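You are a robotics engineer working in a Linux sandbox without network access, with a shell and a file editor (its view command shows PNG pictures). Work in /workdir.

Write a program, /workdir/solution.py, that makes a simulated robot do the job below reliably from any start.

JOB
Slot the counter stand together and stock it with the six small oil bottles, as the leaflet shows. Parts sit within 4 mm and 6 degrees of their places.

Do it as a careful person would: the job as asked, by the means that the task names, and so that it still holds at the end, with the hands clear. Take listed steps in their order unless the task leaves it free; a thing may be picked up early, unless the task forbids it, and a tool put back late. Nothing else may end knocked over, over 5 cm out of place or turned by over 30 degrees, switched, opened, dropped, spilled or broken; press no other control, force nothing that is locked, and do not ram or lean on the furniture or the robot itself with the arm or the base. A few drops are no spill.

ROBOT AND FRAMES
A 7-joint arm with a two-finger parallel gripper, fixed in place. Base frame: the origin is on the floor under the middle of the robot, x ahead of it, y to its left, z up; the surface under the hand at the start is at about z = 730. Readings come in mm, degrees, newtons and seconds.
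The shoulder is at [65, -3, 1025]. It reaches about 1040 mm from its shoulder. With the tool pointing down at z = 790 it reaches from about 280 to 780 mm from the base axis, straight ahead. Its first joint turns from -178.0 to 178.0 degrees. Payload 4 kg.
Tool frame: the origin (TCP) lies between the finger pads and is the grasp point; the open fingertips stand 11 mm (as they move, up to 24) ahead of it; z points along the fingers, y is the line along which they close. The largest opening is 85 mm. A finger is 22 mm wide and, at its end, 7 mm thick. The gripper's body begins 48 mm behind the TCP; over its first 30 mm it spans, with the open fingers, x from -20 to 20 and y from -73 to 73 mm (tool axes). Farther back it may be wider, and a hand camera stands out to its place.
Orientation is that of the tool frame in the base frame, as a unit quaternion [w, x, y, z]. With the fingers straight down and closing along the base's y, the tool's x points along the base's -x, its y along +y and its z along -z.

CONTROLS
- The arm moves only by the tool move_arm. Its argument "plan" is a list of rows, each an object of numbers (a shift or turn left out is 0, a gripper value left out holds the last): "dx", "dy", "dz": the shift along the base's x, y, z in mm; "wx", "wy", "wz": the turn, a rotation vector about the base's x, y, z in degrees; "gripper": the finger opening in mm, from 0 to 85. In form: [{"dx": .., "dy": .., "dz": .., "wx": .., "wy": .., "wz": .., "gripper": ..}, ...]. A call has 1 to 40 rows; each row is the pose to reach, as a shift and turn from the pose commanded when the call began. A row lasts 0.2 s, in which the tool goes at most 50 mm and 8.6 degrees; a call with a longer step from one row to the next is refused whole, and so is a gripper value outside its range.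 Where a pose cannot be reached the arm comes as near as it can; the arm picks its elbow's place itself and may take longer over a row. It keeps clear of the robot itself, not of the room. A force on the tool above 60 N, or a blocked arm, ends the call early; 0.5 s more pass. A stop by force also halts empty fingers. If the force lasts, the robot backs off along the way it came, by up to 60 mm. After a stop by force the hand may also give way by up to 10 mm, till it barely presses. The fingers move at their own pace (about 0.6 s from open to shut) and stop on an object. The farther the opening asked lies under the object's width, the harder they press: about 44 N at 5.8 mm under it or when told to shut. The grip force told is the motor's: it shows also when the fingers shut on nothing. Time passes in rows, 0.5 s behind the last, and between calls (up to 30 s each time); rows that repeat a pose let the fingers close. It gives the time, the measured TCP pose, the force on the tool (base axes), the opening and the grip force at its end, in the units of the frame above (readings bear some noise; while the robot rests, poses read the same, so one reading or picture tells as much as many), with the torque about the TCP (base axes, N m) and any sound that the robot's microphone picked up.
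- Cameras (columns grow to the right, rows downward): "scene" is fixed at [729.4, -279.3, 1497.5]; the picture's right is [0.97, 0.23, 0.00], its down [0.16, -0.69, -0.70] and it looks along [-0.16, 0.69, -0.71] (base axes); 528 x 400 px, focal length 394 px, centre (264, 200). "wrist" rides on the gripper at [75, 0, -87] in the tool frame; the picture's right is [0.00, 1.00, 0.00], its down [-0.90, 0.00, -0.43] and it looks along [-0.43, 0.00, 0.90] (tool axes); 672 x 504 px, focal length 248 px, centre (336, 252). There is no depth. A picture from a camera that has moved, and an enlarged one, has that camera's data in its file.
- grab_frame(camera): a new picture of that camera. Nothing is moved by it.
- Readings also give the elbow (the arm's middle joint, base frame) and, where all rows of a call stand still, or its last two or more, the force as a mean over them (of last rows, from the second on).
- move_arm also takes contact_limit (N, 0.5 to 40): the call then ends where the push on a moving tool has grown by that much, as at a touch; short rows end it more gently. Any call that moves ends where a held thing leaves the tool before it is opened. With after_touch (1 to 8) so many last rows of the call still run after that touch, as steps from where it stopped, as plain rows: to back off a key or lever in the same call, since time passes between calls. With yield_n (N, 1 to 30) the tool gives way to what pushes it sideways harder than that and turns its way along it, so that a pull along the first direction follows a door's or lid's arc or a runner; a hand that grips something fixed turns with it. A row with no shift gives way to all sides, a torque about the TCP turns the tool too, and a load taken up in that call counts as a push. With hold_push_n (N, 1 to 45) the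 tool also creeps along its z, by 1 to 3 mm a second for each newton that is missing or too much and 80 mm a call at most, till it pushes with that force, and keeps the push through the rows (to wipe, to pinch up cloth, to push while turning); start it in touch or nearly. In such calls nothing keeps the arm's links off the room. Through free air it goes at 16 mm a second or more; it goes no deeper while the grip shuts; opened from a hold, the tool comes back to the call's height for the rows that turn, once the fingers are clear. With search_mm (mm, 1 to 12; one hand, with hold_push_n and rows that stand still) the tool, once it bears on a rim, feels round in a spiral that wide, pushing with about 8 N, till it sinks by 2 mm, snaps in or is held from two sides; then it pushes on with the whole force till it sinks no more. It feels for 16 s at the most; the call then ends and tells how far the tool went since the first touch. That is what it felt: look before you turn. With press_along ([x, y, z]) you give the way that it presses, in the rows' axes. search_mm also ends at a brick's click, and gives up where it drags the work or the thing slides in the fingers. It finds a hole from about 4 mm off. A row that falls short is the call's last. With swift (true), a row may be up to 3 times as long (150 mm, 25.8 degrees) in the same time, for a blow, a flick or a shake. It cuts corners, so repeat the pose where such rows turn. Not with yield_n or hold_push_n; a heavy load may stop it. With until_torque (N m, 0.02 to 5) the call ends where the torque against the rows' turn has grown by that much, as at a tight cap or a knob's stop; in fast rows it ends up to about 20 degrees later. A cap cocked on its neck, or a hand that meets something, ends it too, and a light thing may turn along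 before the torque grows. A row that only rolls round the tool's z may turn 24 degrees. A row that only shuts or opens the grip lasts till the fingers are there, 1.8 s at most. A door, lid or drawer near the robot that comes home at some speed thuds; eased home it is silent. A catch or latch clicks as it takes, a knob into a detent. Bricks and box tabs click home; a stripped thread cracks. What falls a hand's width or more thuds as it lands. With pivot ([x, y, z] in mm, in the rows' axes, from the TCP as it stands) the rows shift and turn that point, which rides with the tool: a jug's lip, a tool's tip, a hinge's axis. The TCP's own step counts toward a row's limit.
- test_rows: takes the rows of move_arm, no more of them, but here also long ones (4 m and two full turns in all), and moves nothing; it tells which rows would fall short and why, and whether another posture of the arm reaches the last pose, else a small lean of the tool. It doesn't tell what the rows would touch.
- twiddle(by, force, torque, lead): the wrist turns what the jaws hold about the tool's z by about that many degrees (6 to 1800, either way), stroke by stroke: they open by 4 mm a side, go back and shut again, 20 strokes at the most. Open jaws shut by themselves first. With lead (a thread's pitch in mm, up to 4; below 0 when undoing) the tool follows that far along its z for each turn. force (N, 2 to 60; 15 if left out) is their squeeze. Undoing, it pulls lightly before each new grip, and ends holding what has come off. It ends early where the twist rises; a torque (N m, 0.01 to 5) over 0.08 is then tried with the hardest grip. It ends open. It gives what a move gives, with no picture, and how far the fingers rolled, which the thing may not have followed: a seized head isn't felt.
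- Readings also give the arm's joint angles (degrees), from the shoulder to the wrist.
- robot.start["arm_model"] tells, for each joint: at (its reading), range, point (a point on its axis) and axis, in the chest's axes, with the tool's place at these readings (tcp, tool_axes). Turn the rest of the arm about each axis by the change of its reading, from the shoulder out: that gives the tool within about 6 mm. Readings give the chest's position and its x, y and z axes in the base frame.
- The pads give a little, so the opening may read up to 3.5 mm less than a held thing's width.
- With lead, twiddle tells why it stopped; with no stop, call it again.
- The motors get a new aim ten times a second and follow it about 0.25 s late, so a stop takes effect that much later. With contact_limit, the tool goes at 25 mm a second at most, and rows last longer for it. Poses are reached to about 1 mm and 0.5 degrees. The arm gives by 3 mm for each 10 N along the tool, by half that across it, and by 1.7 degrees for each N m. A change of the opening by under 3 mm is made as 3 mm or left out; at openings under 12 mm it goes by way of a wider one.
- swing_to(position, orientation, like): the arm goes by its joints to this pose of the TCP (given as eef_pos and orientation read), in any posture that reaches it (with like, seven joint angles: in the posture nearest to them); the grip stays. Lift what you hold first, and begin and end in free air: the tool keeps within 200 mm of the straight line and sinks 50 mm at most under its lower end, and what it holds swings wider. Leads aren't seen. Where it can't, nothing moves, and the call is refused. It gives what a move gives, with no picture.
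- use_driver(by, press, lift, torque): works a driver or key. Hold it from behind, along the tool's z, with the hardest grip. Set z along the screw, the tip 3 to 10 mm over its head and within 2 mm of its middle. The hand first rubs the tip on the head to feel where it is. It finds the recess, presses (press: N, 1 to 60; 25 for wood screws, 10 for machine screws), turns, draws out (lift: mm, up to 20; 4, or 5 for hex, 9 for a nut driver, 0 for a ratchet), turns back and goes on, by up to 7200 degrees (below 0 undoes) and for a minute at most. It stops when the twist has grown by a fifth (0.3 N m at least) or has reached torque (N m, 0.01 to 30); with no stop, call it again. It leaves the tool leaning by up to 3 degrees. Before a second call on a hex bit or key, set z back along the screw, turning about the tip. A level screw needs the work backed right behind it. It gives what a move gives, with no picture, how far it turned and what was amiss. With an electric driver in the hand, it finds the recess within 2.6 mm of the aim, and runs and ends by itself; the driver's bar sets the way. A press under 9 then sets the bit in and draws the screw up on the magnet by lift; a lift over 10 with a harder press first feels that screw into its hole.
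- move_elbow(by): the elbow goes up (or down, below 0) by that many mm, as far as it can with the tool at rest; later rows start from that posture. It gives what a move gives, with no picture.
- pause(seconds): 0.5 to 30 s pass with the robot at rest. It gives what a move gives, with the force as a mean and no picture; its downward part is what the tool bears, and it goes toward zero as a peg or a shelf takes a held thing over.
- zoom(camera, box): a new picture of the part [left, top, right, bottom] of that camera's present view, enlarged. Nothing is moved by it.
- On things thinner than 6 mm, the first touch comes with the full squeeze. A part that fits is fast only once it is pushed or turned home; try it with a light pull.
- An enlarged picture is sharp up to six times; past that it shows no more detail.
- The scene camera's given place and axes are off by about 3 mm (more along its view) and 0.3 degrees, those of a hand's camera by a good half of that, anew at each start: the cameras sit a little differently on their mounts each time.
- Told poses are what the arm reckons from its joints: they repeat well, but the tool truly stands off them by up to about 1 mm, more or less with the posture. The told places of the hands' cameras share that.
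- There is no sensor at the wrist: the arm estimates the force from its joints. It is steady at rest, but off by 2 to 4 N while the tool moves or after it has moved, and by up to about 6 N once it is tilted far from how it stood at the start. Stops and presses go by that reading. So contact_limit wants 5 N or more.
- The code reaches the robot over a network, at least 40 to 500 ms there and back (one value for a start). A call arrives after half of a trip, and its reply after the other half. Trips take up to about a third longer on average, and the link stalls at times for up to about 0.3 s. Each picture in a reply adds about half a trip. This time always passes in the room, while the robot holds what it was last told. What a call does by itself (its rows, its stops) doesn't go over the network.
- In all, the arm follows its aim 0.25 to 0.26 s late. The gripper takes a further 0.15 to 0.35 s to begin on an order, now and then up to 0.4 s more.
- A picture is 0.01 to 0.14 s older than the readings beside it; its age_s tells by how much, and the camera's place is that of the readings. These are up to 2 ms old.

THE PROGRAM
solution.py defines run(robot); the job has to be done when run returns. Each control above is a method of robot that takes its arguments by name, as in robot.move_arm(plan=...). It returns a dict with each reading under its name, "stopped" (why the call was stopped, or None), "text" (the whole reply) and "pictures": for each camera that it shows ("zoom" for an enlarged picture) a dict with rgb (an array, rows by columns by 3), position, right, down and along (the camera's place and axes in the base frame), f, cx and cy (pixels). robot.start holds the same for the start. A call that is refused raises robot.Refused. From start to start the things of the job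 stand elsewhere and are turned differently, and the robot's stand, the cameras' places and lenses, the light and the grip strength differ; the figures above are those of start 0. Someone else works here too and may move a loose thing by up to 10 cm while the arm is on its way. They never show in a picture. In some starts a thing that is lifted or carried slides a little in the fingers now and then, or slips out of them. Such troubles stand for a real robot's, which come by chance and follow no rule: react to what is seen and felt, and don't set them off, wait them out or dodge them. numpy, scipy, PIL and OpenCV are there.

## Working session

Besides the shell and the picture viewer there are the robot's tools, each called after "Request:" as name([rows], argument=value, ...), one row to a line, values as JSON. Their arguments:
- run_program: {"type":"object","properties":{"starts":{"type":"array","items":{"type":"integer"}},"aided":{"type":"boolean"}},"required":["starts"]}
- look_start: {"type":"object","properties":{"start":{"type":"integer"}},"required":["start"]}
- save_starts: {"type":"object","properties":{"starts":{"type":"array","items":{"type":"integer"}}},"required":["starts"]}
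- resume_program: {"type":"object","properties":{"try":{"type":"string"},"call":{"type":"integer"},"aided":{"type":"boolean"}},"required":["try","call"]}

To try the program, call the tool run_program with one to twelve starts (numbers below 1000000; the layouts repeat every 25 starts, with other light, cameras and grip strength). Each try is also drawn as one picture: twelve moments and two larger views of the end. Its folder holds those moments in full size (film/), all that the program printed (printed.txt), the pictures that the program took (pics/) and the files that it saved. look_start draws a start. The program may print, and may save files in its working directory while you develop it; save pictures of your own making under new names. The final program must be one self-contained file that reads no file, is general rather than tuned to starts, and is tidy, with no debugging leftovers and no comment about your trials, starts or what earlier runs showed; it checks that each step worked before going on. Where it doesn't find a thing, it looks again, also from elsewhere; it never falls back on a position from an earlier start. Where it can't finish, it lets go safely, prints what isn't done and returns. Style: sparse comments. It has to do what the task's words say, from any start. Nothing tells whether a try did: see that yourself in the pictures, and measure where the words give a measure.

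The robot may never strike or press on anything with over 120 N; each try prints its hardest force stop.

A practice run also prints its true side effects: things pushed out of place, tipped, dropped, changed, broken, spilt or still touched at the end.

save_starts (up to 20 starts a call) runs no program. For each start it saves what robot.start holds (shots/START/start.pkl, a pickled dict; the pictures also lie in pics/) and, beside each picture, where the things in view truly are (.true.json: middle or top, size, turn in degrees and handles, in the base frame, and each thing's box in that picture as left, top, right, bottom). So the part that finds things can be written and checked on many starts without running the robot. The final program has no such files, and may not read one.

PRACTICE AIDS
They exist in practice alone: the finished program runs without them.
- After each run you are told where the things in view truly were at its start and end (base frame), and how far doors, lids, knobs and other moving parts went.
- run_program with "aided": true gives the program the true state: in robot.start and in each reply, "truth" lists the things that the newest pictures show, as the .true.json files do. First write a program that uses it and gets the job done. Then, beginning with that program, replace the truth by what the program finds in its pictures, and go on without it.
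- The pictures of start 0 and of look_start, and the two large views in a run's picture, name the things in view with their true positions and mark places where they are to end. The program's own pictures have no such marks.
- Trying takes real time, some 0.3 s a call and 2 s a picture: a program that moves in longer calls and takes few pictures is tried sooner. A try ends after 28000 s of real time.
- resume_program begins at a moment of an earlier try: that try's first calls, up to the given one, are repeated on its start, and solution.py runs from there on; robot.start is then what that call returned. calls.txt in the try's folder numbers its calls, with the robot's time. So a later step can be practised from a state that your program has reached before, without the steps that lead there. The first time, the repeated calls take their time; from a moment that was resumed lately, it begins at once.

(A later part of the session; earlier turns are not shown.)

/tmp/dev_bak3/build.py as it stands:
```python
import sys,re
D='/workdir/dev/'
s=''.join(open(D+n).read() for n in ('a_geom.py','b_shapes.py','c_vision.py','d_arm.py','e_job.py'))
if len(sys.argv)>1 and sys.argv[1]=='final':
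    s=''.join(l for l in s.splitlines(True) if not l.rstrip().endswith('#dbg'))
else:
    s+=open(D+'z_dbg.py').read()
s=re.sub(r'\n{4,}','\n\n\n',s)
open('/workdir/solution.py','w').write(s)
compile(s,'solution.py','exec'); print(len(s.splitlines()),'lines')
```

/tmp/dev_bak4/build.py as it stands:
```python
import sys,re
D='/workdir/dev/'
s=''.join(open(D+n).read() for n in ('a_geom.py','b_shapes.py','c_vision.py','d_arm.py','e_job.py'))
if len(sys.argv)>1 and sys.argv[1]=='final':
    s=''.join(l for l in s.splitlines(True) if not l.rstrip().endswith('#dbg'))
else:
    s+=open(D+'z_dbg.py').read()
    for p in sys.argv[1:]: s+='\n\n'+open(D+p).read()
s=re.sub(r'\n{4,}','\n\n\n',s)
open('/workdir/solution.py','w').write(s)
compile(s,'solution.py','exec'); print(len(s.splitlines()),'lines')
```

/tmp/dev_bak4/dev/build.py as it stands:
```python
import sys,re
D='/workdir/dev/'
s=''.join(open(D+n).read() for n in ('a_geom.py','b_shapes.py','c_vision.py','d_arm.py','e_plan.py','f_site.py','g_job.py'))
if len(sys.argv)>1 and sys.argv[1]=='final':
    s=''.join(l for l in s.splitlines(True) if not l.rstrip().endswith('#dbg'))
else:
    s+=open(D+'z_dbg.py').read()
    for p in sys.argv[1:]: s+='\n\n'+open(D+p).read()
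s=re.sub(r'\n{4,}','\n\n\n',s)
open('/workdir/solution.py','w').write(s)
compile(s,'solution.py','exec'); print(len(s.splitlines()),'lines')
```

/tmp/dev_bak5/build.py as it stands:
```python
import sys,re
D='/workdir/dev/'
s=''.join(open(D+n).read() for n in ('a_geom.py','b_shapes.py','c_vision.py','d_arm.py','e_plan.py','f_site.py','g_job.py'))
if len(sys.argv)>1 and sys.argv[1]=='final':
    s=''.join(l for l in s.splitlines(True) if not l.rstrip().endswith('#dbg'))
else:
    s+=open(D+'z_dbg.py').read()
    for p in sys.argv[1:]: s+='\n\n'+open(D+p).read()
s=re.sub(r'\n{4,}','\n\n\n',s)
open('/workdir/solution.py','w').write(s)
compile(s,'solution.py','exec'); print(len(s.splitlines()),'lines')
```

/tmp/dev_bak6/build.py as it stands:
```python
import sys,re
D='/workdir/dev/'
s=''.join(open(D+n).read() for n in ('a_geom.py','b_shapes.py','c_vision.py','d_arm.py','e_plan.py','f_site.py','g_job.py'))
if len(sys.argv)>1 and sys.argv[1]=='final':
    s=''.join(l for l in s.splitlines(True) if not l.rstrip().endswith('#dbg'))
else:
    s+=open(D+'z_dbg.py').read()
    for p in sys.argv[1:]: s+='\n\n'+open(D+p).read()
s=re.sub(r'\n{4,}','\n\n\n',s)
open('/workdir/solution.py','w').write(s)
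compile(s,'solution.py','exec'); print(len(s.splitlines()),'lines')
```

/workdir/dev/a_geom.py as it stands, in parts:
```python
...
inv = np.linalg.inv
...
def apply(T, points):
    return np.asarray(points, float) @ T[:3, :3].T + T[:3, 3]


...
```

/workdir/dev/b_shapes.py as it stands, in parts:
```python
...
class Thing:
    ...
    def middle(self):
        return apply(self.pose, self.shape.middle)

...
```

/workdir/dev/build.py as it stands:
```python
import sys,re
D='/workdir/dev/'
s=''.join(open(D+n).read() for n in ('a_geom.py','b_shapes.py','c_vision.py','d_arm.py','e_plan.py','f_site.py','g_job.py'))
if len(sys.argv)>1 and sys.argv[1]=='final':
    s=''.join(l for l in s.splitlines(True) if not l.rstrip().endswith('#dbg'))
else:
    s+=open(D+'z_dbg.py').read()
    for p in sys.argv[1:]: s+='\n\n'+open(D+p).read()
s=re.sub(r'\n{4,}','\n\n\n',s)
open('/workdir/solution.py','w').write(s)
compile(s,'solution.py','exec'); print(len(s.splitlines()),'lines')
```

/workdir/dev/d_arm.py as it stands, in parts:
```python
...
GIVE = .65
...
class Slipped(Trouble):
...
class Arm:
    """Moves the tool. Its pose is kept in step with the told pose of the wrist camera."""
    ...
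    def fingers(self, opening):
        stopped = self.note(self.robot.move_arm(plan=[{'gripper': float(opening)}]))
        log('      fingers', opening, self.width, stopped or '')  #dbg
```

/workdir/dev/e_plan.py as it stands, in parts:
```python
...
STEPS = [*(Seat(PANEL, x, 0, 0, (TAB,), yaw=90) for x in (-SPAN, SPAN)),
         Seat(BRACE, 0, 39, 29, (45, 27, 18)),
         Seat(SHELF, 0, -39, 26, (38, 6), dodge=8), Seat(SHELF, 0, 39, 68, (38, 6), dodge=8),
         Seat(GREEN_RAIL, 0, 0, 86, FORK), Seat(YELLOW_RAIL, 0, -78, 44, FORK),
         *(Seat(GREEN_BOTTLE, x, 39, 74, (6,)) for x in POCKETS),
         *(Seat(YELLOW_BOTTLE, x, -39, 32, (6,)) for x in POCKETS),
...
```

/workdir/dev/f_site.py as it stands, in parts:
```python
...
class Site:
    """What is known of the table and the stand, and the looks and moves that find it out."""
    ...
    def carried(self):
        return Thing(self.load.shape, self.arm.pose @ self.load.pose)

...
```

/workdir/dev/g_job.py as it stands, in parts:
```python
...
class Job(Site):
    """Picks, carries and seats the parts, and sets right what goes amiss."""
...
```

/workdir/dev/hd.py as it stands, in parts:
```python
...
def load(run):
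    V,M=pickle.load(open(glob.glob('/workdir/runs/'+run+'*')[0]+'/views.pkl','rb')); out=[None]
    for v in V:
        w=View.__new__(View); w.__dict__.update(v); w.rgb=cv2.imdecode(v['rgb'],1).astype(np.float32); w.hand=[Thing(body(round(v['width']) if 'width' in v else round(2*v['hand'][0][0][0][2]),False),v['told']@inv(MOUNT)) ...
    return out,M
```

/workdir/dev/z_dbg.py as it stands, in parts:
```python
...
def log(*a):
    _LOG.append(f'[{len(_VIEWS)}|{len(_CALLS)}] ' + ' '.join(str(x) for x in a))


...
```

Request:
run_program(starts=[31,33,34,29,35,36], aided=true)

```text
start 31: the program ran to its end; ended at 344 s after 153 calls; force stops 0; side effects: none; picture: runs/031_start31/film.png
truly, at the start (base frame, mm): stand foot middle [502.0, 337.0, 740.0], turned -50.0 degrees; side panel middle [352.0, 458.0, 845.0], turned -40.0 degrees; side panel middle [621.0, 145.0, 845.0], turned -44.0 degrees; cross brace middle [320.0, 486.0, 760.0], turned 50.0 degrees; yellow price rail middle [288.0, 513.0, 756.0], turned 50.0 degrees; green price rail middle [682.0, 86.0, 756.0], turned 46.0 degrees; sign board middle [652.0, 115.0, 769.0], turned 46.0 degrees; bottle shelf middle [283.0, 289.0, 736.0], turned -40.0 degrees; small palm oil bottle middle [179.0, 640.0, 788.0], turned 96.0 degrees; small palm oil bottle middle [142.0, 406.0, 788.0], turned -166.0 degrees; small palm oil bottle middle [169.0, 476.0, 788.0], turned -80.0 degrees; bottle shelf middle [459.0, 111.0, 736.0], turned -42.0 degrees; small coconut oil bottle middle [821.0, 229.0, 788.0], turned 119.0 degrees; small coconut oil bottle middle [741.0, 346.0, 788.0], turned 96.0 degrees; small coconut oil bottle middle [775.0, 59.0, 788.0], turned 158.0 degrees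; board holder middle [320.0, 486.0, 742.0], turned -40.0 degrees
truly, at the end (base frame, mm): stand foot middle [502.0, 337.0, 740.0], turned -50.0 degrees; side panel middle [441.0, 409.0, 841.0], turned -50.0 degrees; side panel middle [563.0, 265.0, 841.0], turned -50.0 degrees; cross brace middle [532.0, 363.0, 786.0], turned -50.0 degrees; yellow price rail middle [288.0, 513.0, 756.0], turned 50.0 degrees; green price rail middle [681.0, 86.0, 756.0], turned 46.0 degrees; sign board middle [651.0, 116.0, 769.0], turned 46.0 degrees; bottle shelf middle [283.0, 289.0, 736.0], turned -40.0 degrees; small palm oil bottle middle [179.0, 640.0, 788.0], turned 96.0 degrees; small palm oil bottle middle [142.0, 406.0, 788.0], turned -166.0 degrees; small palm oil bottle middle [169.0, 476.0, 788.0], turned -80.0 degrees; bottle shelf middle [459.0, 111.0, 736.0], turned -42.0 degrees; small coconut oil bottle middle [821.0, 229.0, 788.0], turned 119.0 degrees; small coconut oil bottle middle [741.0, 346.0, 788.0], turned 96.0 degrees; small coconut oil bottle middle [775.0, 59.0, 788.0], turned 158.0 degrees; board holder middle [320.0, 486.0, 742.0], turned -40.0 degrees
[] 3 done
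views 37 time 343.5 cpu 95

start 33: the program ran to its end; ended at 421 s after 187 calls; force stops 0; side effects: none; picture: runs/031_start33/film.png
truly, at the start (base frame, mm): stand foot middle [581.0, 236.0, 740.0], turned -42.0 degrees; side panel middle [368.0, 350.0, 845.0], turned -40.0 degrees; side panel middle [653.0, 72.0, 845.0], turned -48.0 degrees; cross brace middle [336.0, 377.0, 760.0], turned 50.0 degrees; yellow price rail middle [304.0, 404.0, 756.0], turned 50.0 degrees; green price rail middle [709.0, 10.0, 756.0], turned 42.0 degrees; sign board middle [681.0, 41.0, 769.0], turned 42.0 degrees; bottle shelf middle [331.0, 161.0, 736.0], turned -37.0 degrees; small palm oil bottle middle [156.0, 388.0, 788.0], turned 10.0 degrees; small palm oil bottle middle [487.0, 430.0, 788.0], turned 109.0 degrees; small palm oil bottle middle [207.0, 499.0, 788.0], turned 101.0 degrees; bottle shelf middle [520.0, -23.0, 736.0], turned -46.0 degrees; small coconut oil bottle middle [718.0, -82.0, 788.0], turned -137.0 degrees; small coconut oil bottle middle [859.0, 84.0, 788.0], turned -33.0 degrees; small coconut oil bottle middle [828.0, 182.0, 788.0], turned -121.0 degrees; board holder middle [681.0, 41.0, 742.0], turned -48.0 degrees
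truly, at the end (base frame, mm): stand foot middle [576.0, 239.0, 740.0], turned -42.0 degrees; side panel middle [506.0, 301.0, 842.0], turned -41.0 degrees; side panel middle [648.0, 176.0, 842.0], turned -42.0 degrees; cross brace middle [603.0, 268.0, 787.0], turned -42.0 degrees; yellow price rail middle [304.0, 404.0, 756.0], turned 50.0 degrees; green price rail middle [709.0, 10.0, 756.0], turned 42.0 degrees; sign board middle [681.0, 41.0, 769.0], turned 42.0 degrees; bottle shelf middle [331.0, 161.0, 736.0], turned -37.0 degrees; small palm oil bottle middle [156.0, 388.0, 788.0], turned 10.0 degrees; small palm oil bottle middle [487.0, 430.0, 788.0], turned 109.0 degrees; small palm oil bottle middle [207.0, 499.0, 788.0], turned 101.0 degrees; bottle shelf middle [520.0, -23.0, 736.0], turned -46.0 degrees; small coconut oil bottle middle [718.0, -82.0, 788.0], turned -137.0 degrees; small coconut oil bottle middle [859.0, 84.0, 788.0], turned -33.0 degrees; small coconut oil bottle middle [828.0, 182.0, 788.0], turned -121.0 degrees; board holder middle [681.0, 41.0, 742.0], turned -48.0 degrees
[] 3 done
views 41 time 420.5 cpu 99

start 34: the program ran to its end; ended at 389 s after 184 calls; force stops 0; side effects: none; picture: runs/031_start34/film.png
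truly, at the start (base frame, mm): stand foot middle [464.0, 381.0, 740.0], turned -43.0 degrees; side panel middle [274.0, 487.0, 845.0], turned -53.0 degrees; side panel middle [577.0, 254.0, 845.0], turned -47.0 degrees; cross brace middle [248.0, 521.0, 760.0], turned 37.0 degrees; yellow price rail middle [223.0, 554.0, 756.0], turned 37.0 degrees; green price rail middle [635.0, 193.0, 756.0], turned 43.0 degrees; sign board middle [606.0, 224.0, 769.0], turned 43.0 degrees; bottle shelf middle [253.0, 301.0, 736.0], turned -44.0 degrees; small palm oil bottle middle [392.0, 552.0, 788.0], turned 50.0 degrees; small palm oil bottle middle [150.0, 631.0, 788.0], turned 36.0 degrees; small palm oil bottle middle [119.0, 429.0, 788.0], turned 164.0 degrees; bottle shelf middle [439.0, 98.0, 736.0], turned -44.0 degrees; small coconut oil bottle middle [771.0, 174.0, 788.0], turned 164.0 degrees; small coconut oil bottle middle [632.0, 66.0, 788.0], turned -40.0 degrees; small coconut oil bottle middle [574.0, 26.0, 788.0], turned -107.0 degrees; board holder middle [606.0, 224.0, 742.0], turned -47.0 degrees
truly, at the end (base frame, mm): stand foot middle [464.0, 380.0, 740.0], turned -43.0 degrees; side panel middle [395.0, 445.0, 842.0], turned -43.0 degrees; side panel middle [534.0, 316.0, 842.0], turned -43.0 degrees; cross brace middle [490.0, 409.0, 786.0], turned -43.0 degrees; yellow price rail middle [223.0, 554.0, 756.0], turned 37.0 degrees; green price rail middle [635.0, 193.0, 756.0], turned 43.0 degrees; sign board middle [606.0, 224.0, 769.0], turned 43.0 degrees; bottle shelf middle [253.0, 301.0, 736.0], turned -44.0 degrees; small palm oil bottle middle [392.0, 552.0, 788.0], turned 50.0 degrees; small palm oil bottle middle [150.0, 631.0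, 788.0], turned 36.0 degrees; small palm oil bottle middle [119.0, 429.0, 788.0], turned 164.0 degrees; bottle shelf middle [439.0, 98.0, 736.0], turned -44.0 degrees; small coconut oil bottle middle [771.0, 174.0, 788.0], turned 164.0 degrees; small coconut oil bottle middle [632.0, 66.0, 788.0], turned -40.0 degrees; small coconut oil bottle middle [574.0, 26.0, 788.0], turned -107.0 degrees; board holder middle [606.0, 224.0, 742.0], turned -47.0 degrees
[] 3 done
views 41 time 388.9 cpu 92

start 29: the program ran to its end; ended at 378 s after 181 calls; force stops 0; side effects: none; picture: runs/031_start29/film.png
truly, at the start (base frame, mm): stand foot middle [599.0, 266.0, 740.0], turned -137.0 degrees; side panel middle [462.0, 429.0, 845.0], turned -27.0 degrees; side panel middle [731.0, 159.0, 845.0], turned -52.0 degrees; cross brace middle [425.0, 449.0, 760.0], turned 63.0 degrees; yellow price rail middle [388.0, 468.0, 756.0], turned 63.0 degrees; green price rail middle [783.0, 93.0, 756.0], turned 38.0 degrees; sign board middle [757.0, 126.0, 769.0], turned 38.0 degrees; bottle shelf middle [340.0, 274.0, 736.0], turned -46.0 degrees; small palm oil bottle middle [212.0, 414.0, 788.0], turned -150.0 degrees; small palm oil bottle middle [130.0, 422.0, 788.0], turned -30.0 degrees; small palm oil bottle middle [337.0, 614.0, 788.0], turned 58.0 degrees; bottle shelf middle [529.0, 38.0, 736.0], turned -55.0 degrees; small coconut oil bottle middle [664.0, -75.0, 788.0], turned 4.0 degrees; small coconut oil bottle middle [955.0, 192.0, 788.0], turned 159.0 degrees; small coconut oil bottle middle [896.0, 58.0, 788.0], turned 172.0 degrees; pan rest middle [134.0, 516.0, 807.0], turned -135.0 degrees
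truly, at the end (base frame, mm): stand foot middle [599.0, 266.0, 740.0], turned -137.0 degrees; side panel middle [669.0, 331.0, 842.0], turned -138.0 degrees; side panel middle [529.0, 202.0, 841.0], turned -137.0 degrees; cross brace middle [625.0, 237.0, 786.0], turned 43.0 degrees; yellow price rail middle [388.0, 468.0, 756.0], turned 63.0 degrees; green price rail middle [783.0, 93.0, 756.0], turned 38.0 degrees; sign board middle [757.0, 126.0, 769.0], turned 38.0 degrees; bottle shelf middle [340.0, 274.0, 736.0], turned -46.0 degrees; small palm oil bottle middle [212.0, 414.0, 788.0], turned -150.0 degrees; small palm oil bottle middle [130.0, 422.0, 788.0], turned -30.0 degrees; small palm oil bottle middle [337.0, 614.0, 788.0], turned 58.0 degrees; bottle shelf middle [529.0, 38.0, 736.0], turned -55.0 degrees; small coconut oil bottle middle [664.0, -75.0, 788.0], turned 4.0 degrees; small coconut oil bottle middle [955.0, 192.0, 788.0], turned 159.0 degrees; small coconut oil bottle middle [896.0, 58.0, 788.0], turned 172.0 degrees; board holder middle [425.0, 449.0, 742.0], turned -27.0 degrees
[] 3 done
views 41 time 377.7 cpu 96

start 35: the program ran to its end; ended at 350 s after 152 calls; force stops 0; side effects: none; picture: runs/031_start35/film.png
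truly, at the start (base frame, mm): stand foot middle [489.0, 307.0, 740.0], turned -40.0 degrees; side panel middle [361.0, 421.0, 845.0], turned -43.0 degrees; side panel middle [619.0, 173.0, 845.0], turned -32.0 degrees; cross brace middle [330.0, 450.0, 760.0], turned 47.0 degrees; yellow price rail middle [299.0, 478.0, 756.0], turned 47.0 degrees; green price rail middle [690.0, 128.0, 756.0], turned 58.0 degrees; sign board middle [655.0, 150.0, 769.0], turned 58.0 degrees; bottle shelf middle [210.0, 293.0, 736.0], turned -54.0 degrees; small palm oil bottle middle [154.0, 620.0, 788.0], turned 11.0 degrees; small palm oil bottle middle [131.0, 422.0, 788.0], turned 44.0 degrees; small palm oil bottle middle [279.0, 573.0, 788.0], turned -174.0 degrees; bottle shelf middle [432.0, 105.0, 736.0], turned -50.0 degrees; small coconut oil bottle middle [588.0, -24.0, 788.0], turned -36.0 degrees; small coconut oil bottle middle [727.0, 56.0, 788.0], turned 117.0 degrees; small coconut oil bottle middle [784.0, 84.0, 788.0], turned -50.0 degrees; board holder middle [330.0, 450.0, 742.0], turned -43.0 degrees
truly, at the end (base frame, mm): stand foot middle [489.0, 307.0, 740.0], turned -40.0 degrees; side panel middle [415.0, 369.0, 842.0], turned -40.0 degrees; side panel middle [561.0, 247.0, 842.0], turned -40.0 degrees; cross brace middle [514.0, 337.0, 786.0], turned -40.0 degrees; yellow price rail middle [299.0, 478.0, 756.0], turned 47.0 degrees; green price rail middle [690.0, 128.0, 756.0], turned 58.0 degrees; sign board middle [655.0, 150.0, 769.0], turned 58.0 degrees; bottle shelf middle [210.0, 293.0, 736.0], turned -54.0 degrees; small palm oil bottle middle [154.0, 620.0, 788.0], turned 11.0 degrees; small palm oil bottle middle [131.0, 422.0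, 788.0], turned 44.0 degrees; small palm oil bottle middle [279.0, 573.0, 788.0], turned -174.0 degrees; bottle shelf middle [432.0, 105.0, 736.0], turned -50.0 degrees; small coconut oil bottle middle [588.0, -24.0, 788.0], turned -36.0 degrees; small coconut oil bottle middle [727.0, 56.0, 788.0], turned 117.0 degrees; small coconut oil bottle middle [784.0, 84.0, 788.0], turned -50.0 degrees; board holder middle [655.0, 150.0, 742.0], turned -32.0 degrees
[] 3 done
views 37 time 350.1 cpu 93

start 36: the program ran to its end; ended at 368 s after 164 calls; force stops 0; side effects: none; picture: runs/031_start36/film.png
truly, at the start (base frame, mm): stand foot middle [613.0, 274.0, 740.0], turned -50.0 degrees; side panel middle [449.0, 367.0, 845.0], turned -62.0 degrees; side panel middle [696.0, 107.0, 845.0], turned -48.0 degrees; cross brace middle [429.0, 405.0, 760.0], turned 28.0 degrees; yellow price rail middle [410.0, 442.0, 756.0], turned 28.0 degrees; green price rail middle [753.0, 45.0, 756.0], turned 42.0 degrees; sign board middle [724.0, 76.0, 769.0], turned 42.0 degrees; bottle shelf middle [364.0, 209.0, 736.0], turned -54.0 degrees; small palm oil bottle middle [307.0, 446.0, 788.0], turned 138.0 degrees; small palm oil bottle middle [189.0, 463.0, 788.0], turned -67.0 degrees; small palm oil bottle middle [229.0, 321.0, 788.0], turned -29.0 degrees; bottle shelf middle [536.0, 38.0, 736.0], turned -44.0 degrees; small coconut oil bottle middle [698.0, -102.0, 788.0], turned -102.0 degrees; small coconut oil bottle middle [610.0, -93.0, 788.0], turned 58.0 degrees; small coconut oil bottle middle [817.0, -30.0, 788.0], turned -133.0 degrees
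truly, at the end (base frame, mm): stand foot middle [594.0, 258.0, 740.0], turned -49.0 degrees; side panel middle [532.0, 329.0, 842.0], turned -49.0 degrees; side panel middle [656.0, 186.0, 842.0], turned -49.0 degrees; cross brace middle [623.0, 283.0, 786.0], turned -49.0 degrees; yellow price rail middle [410.0, 442.0, 756.0], turned 28.0 degrees; green price rail middle [753.0, 45.0, 756.0], turned 42.0 degrees; sign board middle [724.0, 76.0, 769.0], turned 42.0 degrees; bottle shelf middle [364.0, 209.0, 736.0], turned -54.0 degrees; small palm oil bottle middle [307.0, 446.0, 788.0], turned 138.0 degrees; small palm oil bottle middle [189.0, 463.0, 788.0], turned -67.0 degrees; small palm oil bottle middle [229.0, 321.0, 788.0], turned -29.0 degrees; bottle shelf middle [536.0, 38.0, 736.0], turned -44.0 degrees; small coconut oil bottle middle [698.0, -102.0, 788.0], turned -102.0 degrees; small coconut oil bottle middle [610.0, -93.0, 788.0], turned 58.0 degrees; small coconut oil bottle middle [817.0, -30.0, 788.0], turned -133.0 degrees; board holder middle [429.0, 405.0, 742.0], turned -63.0 degrees
[] 3 done
views 39 time 367.6 cpu 101
```

```bash
cd /workdir && for s in 31 33 34 29 35 36; do echo == $s; grep -v ' miss ' runs/031_start$s/log.txt | awk '/stage seat cross/{p=1} p' | grep -E 'lean \[|swept|centred|pushed|stage lod|plumbed|CAUGHT' | sed 's/  */ /g; s/\[ /[/g; s/ \]/]/g; s/^\[[0-9|]*\] //' | cut -c1-100; done
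```

```text
== 31
swept [-1.35 0.24 20.86] [-0.9 -2.8 4.1] False
swept [-1.7 0.28 17.96] [-0.5 -1.6 5.4] False
swept [-2.91 0.25 17.16] [0.4 -3.2 3.5] False
swept [-2.26 0.23 17.06] [-2.8 0.1 6.1] False
swept [-0.92 0.48 1.45] [-2.1 -3.4 9.9] False
centred [-0.29 0.6 1.35] [-3.4 -0.1 8.]
lean [0.1, -0.0] si(-94,841)t0 si(95,841)t0 cr(0,786)t0
== 33
swept [-1.09 0.14 21.63] [3.1 -0.4 6.1] False
swept [-2.15 0.12 18.03] [1.8 0.7 5.4] False
swept [-3.2 0.39 17.33] [3.6 -1.6 3.5] False
swept [-2.77 0.55 17.02] [-0.9 0.6 6.7] False
swept [-3.97 0.41 11.93] [-0.2 -1.3 2.5] True
centred [0.13 0.48 6.91] [1.1 -0.1 1.]
lean [1.4, 0.2] si(-91,842)t1 si(97,842)t0 cr(3,787)t1
plumbed -11.771352972173048 [-9.61 1.62 -0.84] [4.8 -5.2 4.]
plumbed 0 [-3.68 2.4 -1.02] [-2.5 -1.2 4.5]
plumbed 0 [0. 0.74 -0.45] [-0.1 -2.8 5.2]
lean [1.0, 0.7] si(-92,842)t1 si(97,842)t1 cr(3,787)t1
== 34
swept [-2.18 -0.05 19.25] [2. -0.2 1.7] False
swept [-3.42 0.34 17.98] [1. -0.9 4.3] False
swept [-3.98 0.36 18.08] [3. -2.1 4.2] False
swept [-2.9 -0.12 13.74] [-0.5 0.7 -1.1] False
swept [-0.36 0.2 1.35] [0.5 -4.7 10.] False
centred [-0.15 0.26 1.35] [-1.7 -1.4 6.5]
lean [0.3, -0.9] si(-94,842)t0 si(94,842)t1 cr(-0,786)t0
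plumbed 0 [0.01 0.93 0.4] [1.6 1.4 2.9]
plumbed 0 [-0.65 0.57 -0.3] [2.3 1.1 3.4]
lean [0.1, 0.0] si(-94,842)t0 si(96,842)t0 cr(0,786)t0
== 29
swept [-2.78 0.29 20.08] [-2.3 -1.4 5.] False
swept [-3.35 0.37 17.39] [-1.4 0.9 5.3] False
swept [-3.94 0.47 15.54] [-1.6 -0.2 3.8] False
swept [-2.45 0.29 14.42] [3.9 1.8 0.4] False
swept [-1.31 0.09 0.31] [3.2 1. 1.5] True
centred [-1.2 0.13 0.22] [6. 3.4 6.3]
lean [-2.6, -1.8] si(-98,842)t3 si(93,842)t2 cr(0,786)t0
plumbed 0 [-0.67 0.23 0.22] [2.7 0.1 6.4]
plumbed 0 [-1.14 0.11 0.25] [2.6 2.3 3.5]
lean [-0.4, 0.0] si(-95,842)t0 si(96,841)t0 cr(1,786)t0
== 35
swept [-2.97 0.4 19.33] [-0.2 -2.6 1.8] False
swept [-2.88 0.32 17.15] [-1.3 -2.9 3.5] False
swept [-3.35 0.18 16.06] [1.4 -3.3 1.2] False
swept [-1.6 0.57 14.32] [-2.4 -0.7 0.] False
swept [-0.49 0.75 1.23] [-0.5 -3.8 10.4] False
centred [-0.09 0.78 1.13] [-2.1 0.3 8.3]
lean [-0.8, -1.2] si(-96,842)t1 si(94,842)t1 cr(0,786)t1
== 36
swept [-3. -0.09 19.47] [1.3 -1.4 3.1] False
swept [-3.28 0.2 16.39] [-0.7 -1.3 3.8] False
swept [-3.8 0. 15.81] [2.5 -2. 1.6] False
swept [-2.22 -0.16 14.36] [-1.2 -0.8 0.9] False
swept [-0.58 0.01 1.08] [-2.3 -3.8 9.3] False
centred [-0.21 0.23 0.76] [-4.9 -0.9 9.6]
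lean [0.4, -0.3] si(-93,842)t0 si(96,842)t0 cr(1,786)t0
```

```bash
cd /workdir && cat > dev/p_drop.py <<'E'
_ALL = list(STEPS)
_rng = [None]
_armed = [None]
_adv1, _run1, _travel1, _pend1 = Job.advance, Arm.run, Site.travel, Job.pending
def adv(self, seat):
    if _rng[0] is None:
        _rng[0] = np.random.default_rng(int(self.wide['rgb'].sum()) % 100000 + SEED)
    k = _ALL.index(seat)
    _armed[0] = k if k in DROPS else None
    log('X advance', k, seat.shape.name, self.tries[seat])
    try:
        _adv1(self, seat)
    finally:
        _armed[0] = None
def travel(self, goal):
    if self.load and _armed[0] is not None:
        k = _armed[0]; _armed[0] = None; DROPS.remove(k)
        def cut(arm, poses):
            Arm.run = _run1
            n = 1 + int(_rng[0].uniform(*RANGE) * len(poses))
            _run1(arm, poses[:n])
            arm.fingers(self.grip.opening)
            log('X DROP', self.load.shape.name, n, len(poses), self.carried().middle())
            raise Slipped('dropped')
        Arm.run = cut
    _travel1(self, goal)
def pend(self):
    while True:
        seat = _pend1(self)
        if seat and _ALL.index(seat) > LAST:
            raise SystemExit
        if seat and max(self.tries[seat], self.tries[seat, 'look']) >= GIVE_UP:
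            log('X GIVE UP', seat.shape.name); print('gave up', seat.shape.name)
            if _ALL.index(seat) < 5:
                raise SystemExit
            STEPS.remove(seat); self.placed.pop(seat, None)
            continue
        return seat
Job.advance, Site.travel, Job.pending = adv, travel, pend
_run0 = run
def run(robot):
    try:
        _run0(robot)
    except SystemExit:
        pass
def tell(job):
    job.robot.pause(seconds=2)
    r = job.robot.grab_frame(camera='scene')
    for t in r.get('truth') or []:
        if t['name'] in _NAMES and t['tilt'] > 6:
            log('X LIES', t['name'], t['centre'], t['yaw'], t['tilt'], 'in stand', apply(inv(job.base), t['centre']).round())
E
cat > dev/p_A.py <<'E'
DROPS, LAST, GIVE_UP, SEED, RANGE = [5, 6, 7, 9, 10, 12, 13], 99, 5, 0, (0, 1)
E
cat > dev/p_B.py <<'E'
DROPS, LAST, GIVE_UP, SEED, RANGE = [0, 1, 2, 3, 4], 4, 6, 0, (0, 1)
E
python dev/build.py p_drop.py p_B.py
```

```text
1948 lines
```

Request:
run_program(starts=[26,27,28,35], aided=true)

```text
start 26: the program ran to its end; ended at 1803 s after 817 calls; force stops 0; side effects: none; picture: runs/032_start26/film.png
truly, at the start (base frame, mm): stand foot middle [508.0, 387.0, 740.0], turned -37.0 degrees; side panel middle [395.0, 527.0, 845.0], turned -41.0 degrees; side panel middle [611.0, 246.0, 845.0], turned -45.0 degrees; cross brace middle [364.0, 554.0, 760.0], turned 49.0 degrees; yellow price rail middle [332.0, 582.0, 756.0], turned 49.0 degrees; green price rail middle [670.0, 187.0, 756.0], turned 45.0 degrees; sign board middle [641.0, 216.0, 769.0], turned 45.0 degrees; bottle shelf middle [219.0, 414.0, 736.0], turned -44.0 degrees; small palm oil bottle middle [249.0, 728.0, 788.0], turned -92.0 degrees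; small palm oil bottle middle [204.0, 584.0, 788.0], turned -141.0 degrees; small palm oil bottle middle [429.0, 725.0, 788.0], turned 40.0 degrees; bottle shelf middle [432.0, 228.0, 736.0], turned -45.0 degrees; small coconut oil bottle middle [667.0, 77.0, 788.0], turned 178.0 degrees; small coconut oil bottle middle [752.0, 141.0, 788.0], turned -125.0 degrees; small coconut oil bottle middle [811.0, 351.0, 788.0], turned 85.0 degrees; board holder middle [641.0, 216.0, 742.0], turned -45.0 degrees
truly, at the end (base frame, mm): stand foot middle [507.0, 388.0, 740.0], turned -37.0 degrees; side panel middle [430.0, 446.0, 842.0], turned -37.0 degrees; side panel middle [583.0, 331.0, 841.0], turned -37.0 degrees; cross brace middle [530.0, 419.0, 786.0], turned -37.0 degrees; yellow price rail middle [332.0, 589.0, 763.0], turned 43.0 degrees; green price rail middle [670.0, 186.0, 756.0], turned 45.0 degrees; sign board middle [641.0, 216.0, 769.0], turned 45.0 degrees; bottle shelf middle [219.0, 414.0, 736.0], turned -44.0 degrees; small palm oil bottle middle [249.0, 728.0, 788.0], turned -92.0 degrees; small palm oil bottle middle [204.0, 584.0, 788.0], turned -141.0 degrees; small palm oil bottle middle [429.0, 725.0, 788.0], turned 40.0 degrees; bottle shelf middle [438.0, 268.0, 736.0], turned -35.0 degrees; small coconut oil bottle middle [667.0, 77.0, 788.0], turned 178.0 degrees; small coconut oil bottle middle [752.0, 141.0, 788.0], turned -125.0 degrees; small coconut oil bottle middle [811.0, 351.0, 788.0], turned 85.0 degrees; board holder middle [641.0, 216.0, 742.0], turned -45.0 degrees
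gave up shelf
["[15|57] TROUBLE dropped ('side panel', array([431.52, 442.98, 877.01]))", "[41|159] TROUBLE dropped ('side panel', array([596.31, 287.6 , 880.3 ]))", "[63|249] TROUBLE dropped ('cross brace', array([453.12, 480.52, 990.51]))", "[103|427] TROUBLE dropped ('shelf', array([446.96, 268.4 , 831.8 ]))", '[131|517] TROUBLE there is no way to hold the shelf None', '[155|592] TROUBLE there is no way to hold the shelf None'] 3 done
views 227 time 1803.1 cpu 504

start 27: the program ran to its end; ended at 1791 s after 794 calls; force stops 0; side effects: none; picture: runs/032_start27/film.png
truly, at the start (base frame, mm): stand foot middle [499.0, 319.0, 740.0], turned -55.0 degrees; side panel middle [376.0, 518.0, 845.0], turned -39.0 degrees; side panel middle [637.0, 141.0, 845.0], turned -47.0 degrees; cross brace middle [343.0, 545.0, 760.0], turned 51.0 degrees; yellow price rail middle [311.0, 571.0, 756.0], turned 51.0 degrees; green price rail middle [694.0, 79.0, 756.0], turned 43.0 degrees; sign board middle [666.0, 110.0, 769.0], turned 43.0 degrees; bottle shelf middle [288.0, 273.0, 736.0], turned -48.0 degrees; small palm oil bottle middle [214.0, 586.0, 788.0], turned -122.0 degrees; small palm oil bottle middle [171.0, 491.0, 788.0], turned 156.0 degrees; small palm oil bottle middle [242.0, 429.0, 788.0], turned -142.0 degrees; bottle shelf middle [458.0, 118.0, 736.0], turned -39.0 degrees; small coconut oil bottle middle [664.0, -16.0, 788.0], turned -39.0 degrees; small coconut oil bottle middle [573.0, -33.0, 788.0], turned -1.0 degrees; small coconut oil bottle middle [864.0, 186.0, 788.0], turned -93.0 degrees; board holder middle [666.0, 110.0, 742.0], turned -47.0 degrees
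truly, at the end (base frame, mm): stand foot middle [498.0, 318.0, 740.0], turned -55.0 degrees; side panel middle [443.0, 396.0, 842.0], turned -55.0 degrees; side panel middle [553.0, 240.0, 842.0], turned -55.0 degrees; cross brace middle [530.0, 340.0, 786.0], turned 125.0 degrees; yellow price rail middle [311.0, 572.0, 756.0], turned 51.0 degrees; green price rail middle [694.0, 79.0, 756.0], turned 43.0 degrees; sign board middle [666.0, 110.0, 769.0], turned 43.0 degrees; bottle shelf middle [288.0, 273.0, 736.0], turned -48.0 degrees; small palm oil bottle middle [214.0, 586.0, 788.0], turned -122.0 degrees; small palm oil bottle middle [171.0, 491.0, 788.0], turned 156.0 degrees; small palm oil bottle middle [242.0, 429.0, 788.0], turned -142.0 degrees; bottle shelf middle [451.0, 214.0, 756.0], turned 48.0 degrees; small coconut oil bottle middle [664.0, -16.0, 788.0], turned -39.0 degrees; small coconut oil bottle middle [573.0, -33.0, 788.0], turned -1.0 degrees; small coconut oil bottle middle [864.0, 186.0, 788.0], turned -93.0 degrees; board holder middle [666.0, 110.0, 742.0], turned -47.0 degrees
gave up shelf
["[19|69] TROUBLE dropped ('side panel', array([443.25, 394.44, 876.3 ]))", "[45|171] TROUBLE dropped ('side panel', array([566.54, 223.49, 876.7 ]))", "[91|333] TROUBLE dropped ('cross brace', array([528.48, 338.89, 964.99]))", "[130|503] TROUBLE dropped ('shelf', array([457.76, 196.72, 881.3 ]))", '[150|590] TROUBLE there is no way to hold the shelf None', '[166|641] TROUBLE there is no way to hold the shelf None'] 3 done
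views 214 time 1790.3 cpu 594

start 28: the program ran to its end; ended at 1676 s after 684 calls; force stops 0; side effects: none; picture: runs/032_start28/film.png
truly, at the start (base frame, mm): stand foot middle [515.0, 273.0, 740.0], turned 149.0 degrees; side panel middle [321.0, 386.0, 845.0], turned -40.0 degrees; side panel middle [640.0, 104.0, 845.0], turned -49.0 degrees; cross brace middle [288.0, 413.0, 760.0], turned 50.0 degrees; yellow price rail middle [256.0, 440.0, 756.0], turned 50.0 degrees; green price rail middle [695.0, 41.0, 756.0], turned 41.0 degrees; sign board middle [667.0, 73.0, 769.0], turned 41.0 degrees; bottle shelf middle [294.0, 204.0, 736.0], turned -50.0 degrees; small palm oil bottle middle [187.0, 476.0, 788.0], turned -163.0 degrees; small palm oil bottle middle [286.0, 616.0, 788.0], turned 9.0 degrees; small palm oil bottle middle [353.0, 587.0, 788.0], turned 115.0 degrees; bottle shelf middle [462.0, 39.0, 736.0], turned -49.0 degrees; small coconut oil bottle middle [753.0, 6.0, 788.0], turned -83.0 degrees; small coconut oil bottle middle [567.0, -84.0, 788.0], turned -9.0 degrees; small coconut oil bottle middle [856.0, 105.0, 788.0], turned 160.0 degrees; board holder middle [667.0, 73.0, 742.0], turned -49.0 degrees
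truly, at the end (base frame, mm): stand foot middle [515.0, 272.0, 740.0], turned 149.0 degrees; side panel middle [434.0, 321.0, 842.0], turned -31.0 degrees; side panel middle [596.0, 223.0, 841.0], turned -31.0 degrees; cross brace middle [535.0, 305.0, 786.0], turned 149.0 degrees; yellow price rail middle [256.0, 440.0, 756.0], turned 49.0 degrees; green price rail middle [695.0, 41.0, 756.0], turned 41.0 degrees; sign board middle [667.0, 73.0, 769.0], turned 41.0 degrees; bottle shelf middle [294.0, 204.0, 736.0], turned -50.0 degrees; small palm oil bottle middle [187.0, 476.0, 788.0], turned -163.0 degrees; small palm oil bottle middle [286.0, 616.0, 788.0], turned 9.0 degrees; small palm oil bottle middle [353.0, 587.0, 788.0], turned 115.0 degrees; bottle shelf middle [488.0, 228.0, 790.0], turned -31.0 degrees; small coconut oil bottle middle [753.0, 6.0, 788.0], turned -83.0 degrees; small coconut oil bottle middle [567.0, -84.0, 788.0], turned -9.0 degrees; small coconut oil bottle middle [856.0, 105.0, 788.0], turned 160.0 degrees; board holder middle [667.0, 73.0, 742.0], turned -49.0 degrees
gave up shelf
["[19|69] TROUBLE dropped ('side panel', array([432.52, 320.53, 876.3 ]))", "[45|171] TROUBLE dropped ('side panel', array([601.45, 202.24, 876.71]))", "[71|273] TROUBLE dropped ('cross brace', array([411.37, 358.44, 989.51]))", "[104|426] TROUBLE dropped ('shelf', array([487.96, 230.16, 877.7 ]))", '[120|480] TROUBLE there is no way to hold the shelf None', '[136|531] TROUBLE there is no way to hold the shelf None'] 3 done
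views 184 time 1675.1 cpu 525

start 35: the program ran to its end; ended at 1969 s after 882 calls; force stops 0; side effects: none; picture: runs/032_start35/film.png
truly, at the start (base frame, mm): stand foot middle [489.0, 307.0, 740.0], turned -40.0 degrees; side panel middle [361.0, 421.0, 845.0], turned -43.0 degrees; side panel middle [619.0, 173.0, 845.0], turned -32.0 degrees; cross brace middle [330.0, 450.0, 760.0], turned 47.0 degrees; yellow price rail middle [299.0, 478.0, 756.0], turned 47.0 degrees; green price rail middle [690.0, 128.0, 756.0], turned 58.0 degrees; sign board middle [655.0, 150.0, 769.0], turned 58.0 degrees; bottle shelf middle [210.0, 293.0, 736.0], turned -54.0 degrees; small palm oil bottle middle [154.0, 620.0, 788.0], turned 11.0 degrees; small palm oil bottle middle [131.0, 422.0, 788.0], turned 44.0 degrees; small palm oil bottle middle [279.0, 573.0, 788.0], turned -174.0 degrees; bottle shelf middle [432.0, 105.0, 736.0], turned -50.0 degrees; small coconut oil bottle middle [588.0, -24.0, 788.0], turned -36.0 degrees; small coconut oil bottle middle [727.0, 56.0, 788.0], turned 117.0 degrees; small coconut oil bottle middle [784.0, 84.0, 788.0], turned -50.0 degrees; board holder middle [330.0, 450.0, 742.0], turned -43.0 degrees
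truly, at the end (base frame, mm): stand foot middle [489.0, 307.0, 740.0], turned -40.0 degrees; side panel middle [417.0, 367.0, 842.0], turned -40.0 degrees; side panel middle [562.0, 246.0, 842.0], turned -40.0 degrees; cross brace middle [366.0, 368.0, 848.0], turned -43.0 degrees; yellow price rail middle [299.0, 483.0, 764.0], turned 52.0 degrees; green price rail middle [690.0, 128.0, 756.0], turned 58.0 degrees; sign board middle [655.0, 150.0, 769.0], turned 58.0 degrees; bottle shelf middle [210.0, 293.0, 736.0], turned -54.0 degrees; small palm oil bottle middle [154.0, 620.0, 788.0], turned 11.0 degrees; small palm oil bottle middle [131.0, 422.0, 788.0], turned 44.0 degrees; small palm oil bottle middle [279.0, 573.0, 788.0], turned -174.0 degrees; bottle shelf middle [432.0, 105.0, 736.0], turned -50.0 degrees; small coconut oil bottle middle [588.0, -24.0, 788.0], turned -36.0 degrees; small coconut oil bottle middle [727.0, 56.0, 788.0], turned 117.0 degrees; small coconut oil bottle middle [784.0, 84.0, 788.0], turned -50.0 degrees; board holder middle [330.0, 450.0, 742.0], turned -43.0 degrees
gave up cross brace
["[19|68] TROUBLE dropped ('side panel', array([402.29, 381.88, 880.79]))", "[45|170] TROUBLE dropped ('side panel', array([605.15, 191.96, 880.7 ]))", "[76|296] TROUBLE dropped ('cross brace', array([330.16, 450.53, 905.6 ]))", '[104|407] TROUBLE the cross brace was not gripped None', "[145|561] TROUBLE the cross brace could not be set down ('cross brace', array([248.77, 402", "[192|740] TROUBLE the cross brace could not be set down ('cross brace', array([247.43, 382"] 2 done
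views 231 time 1968.8 cpu 548
```

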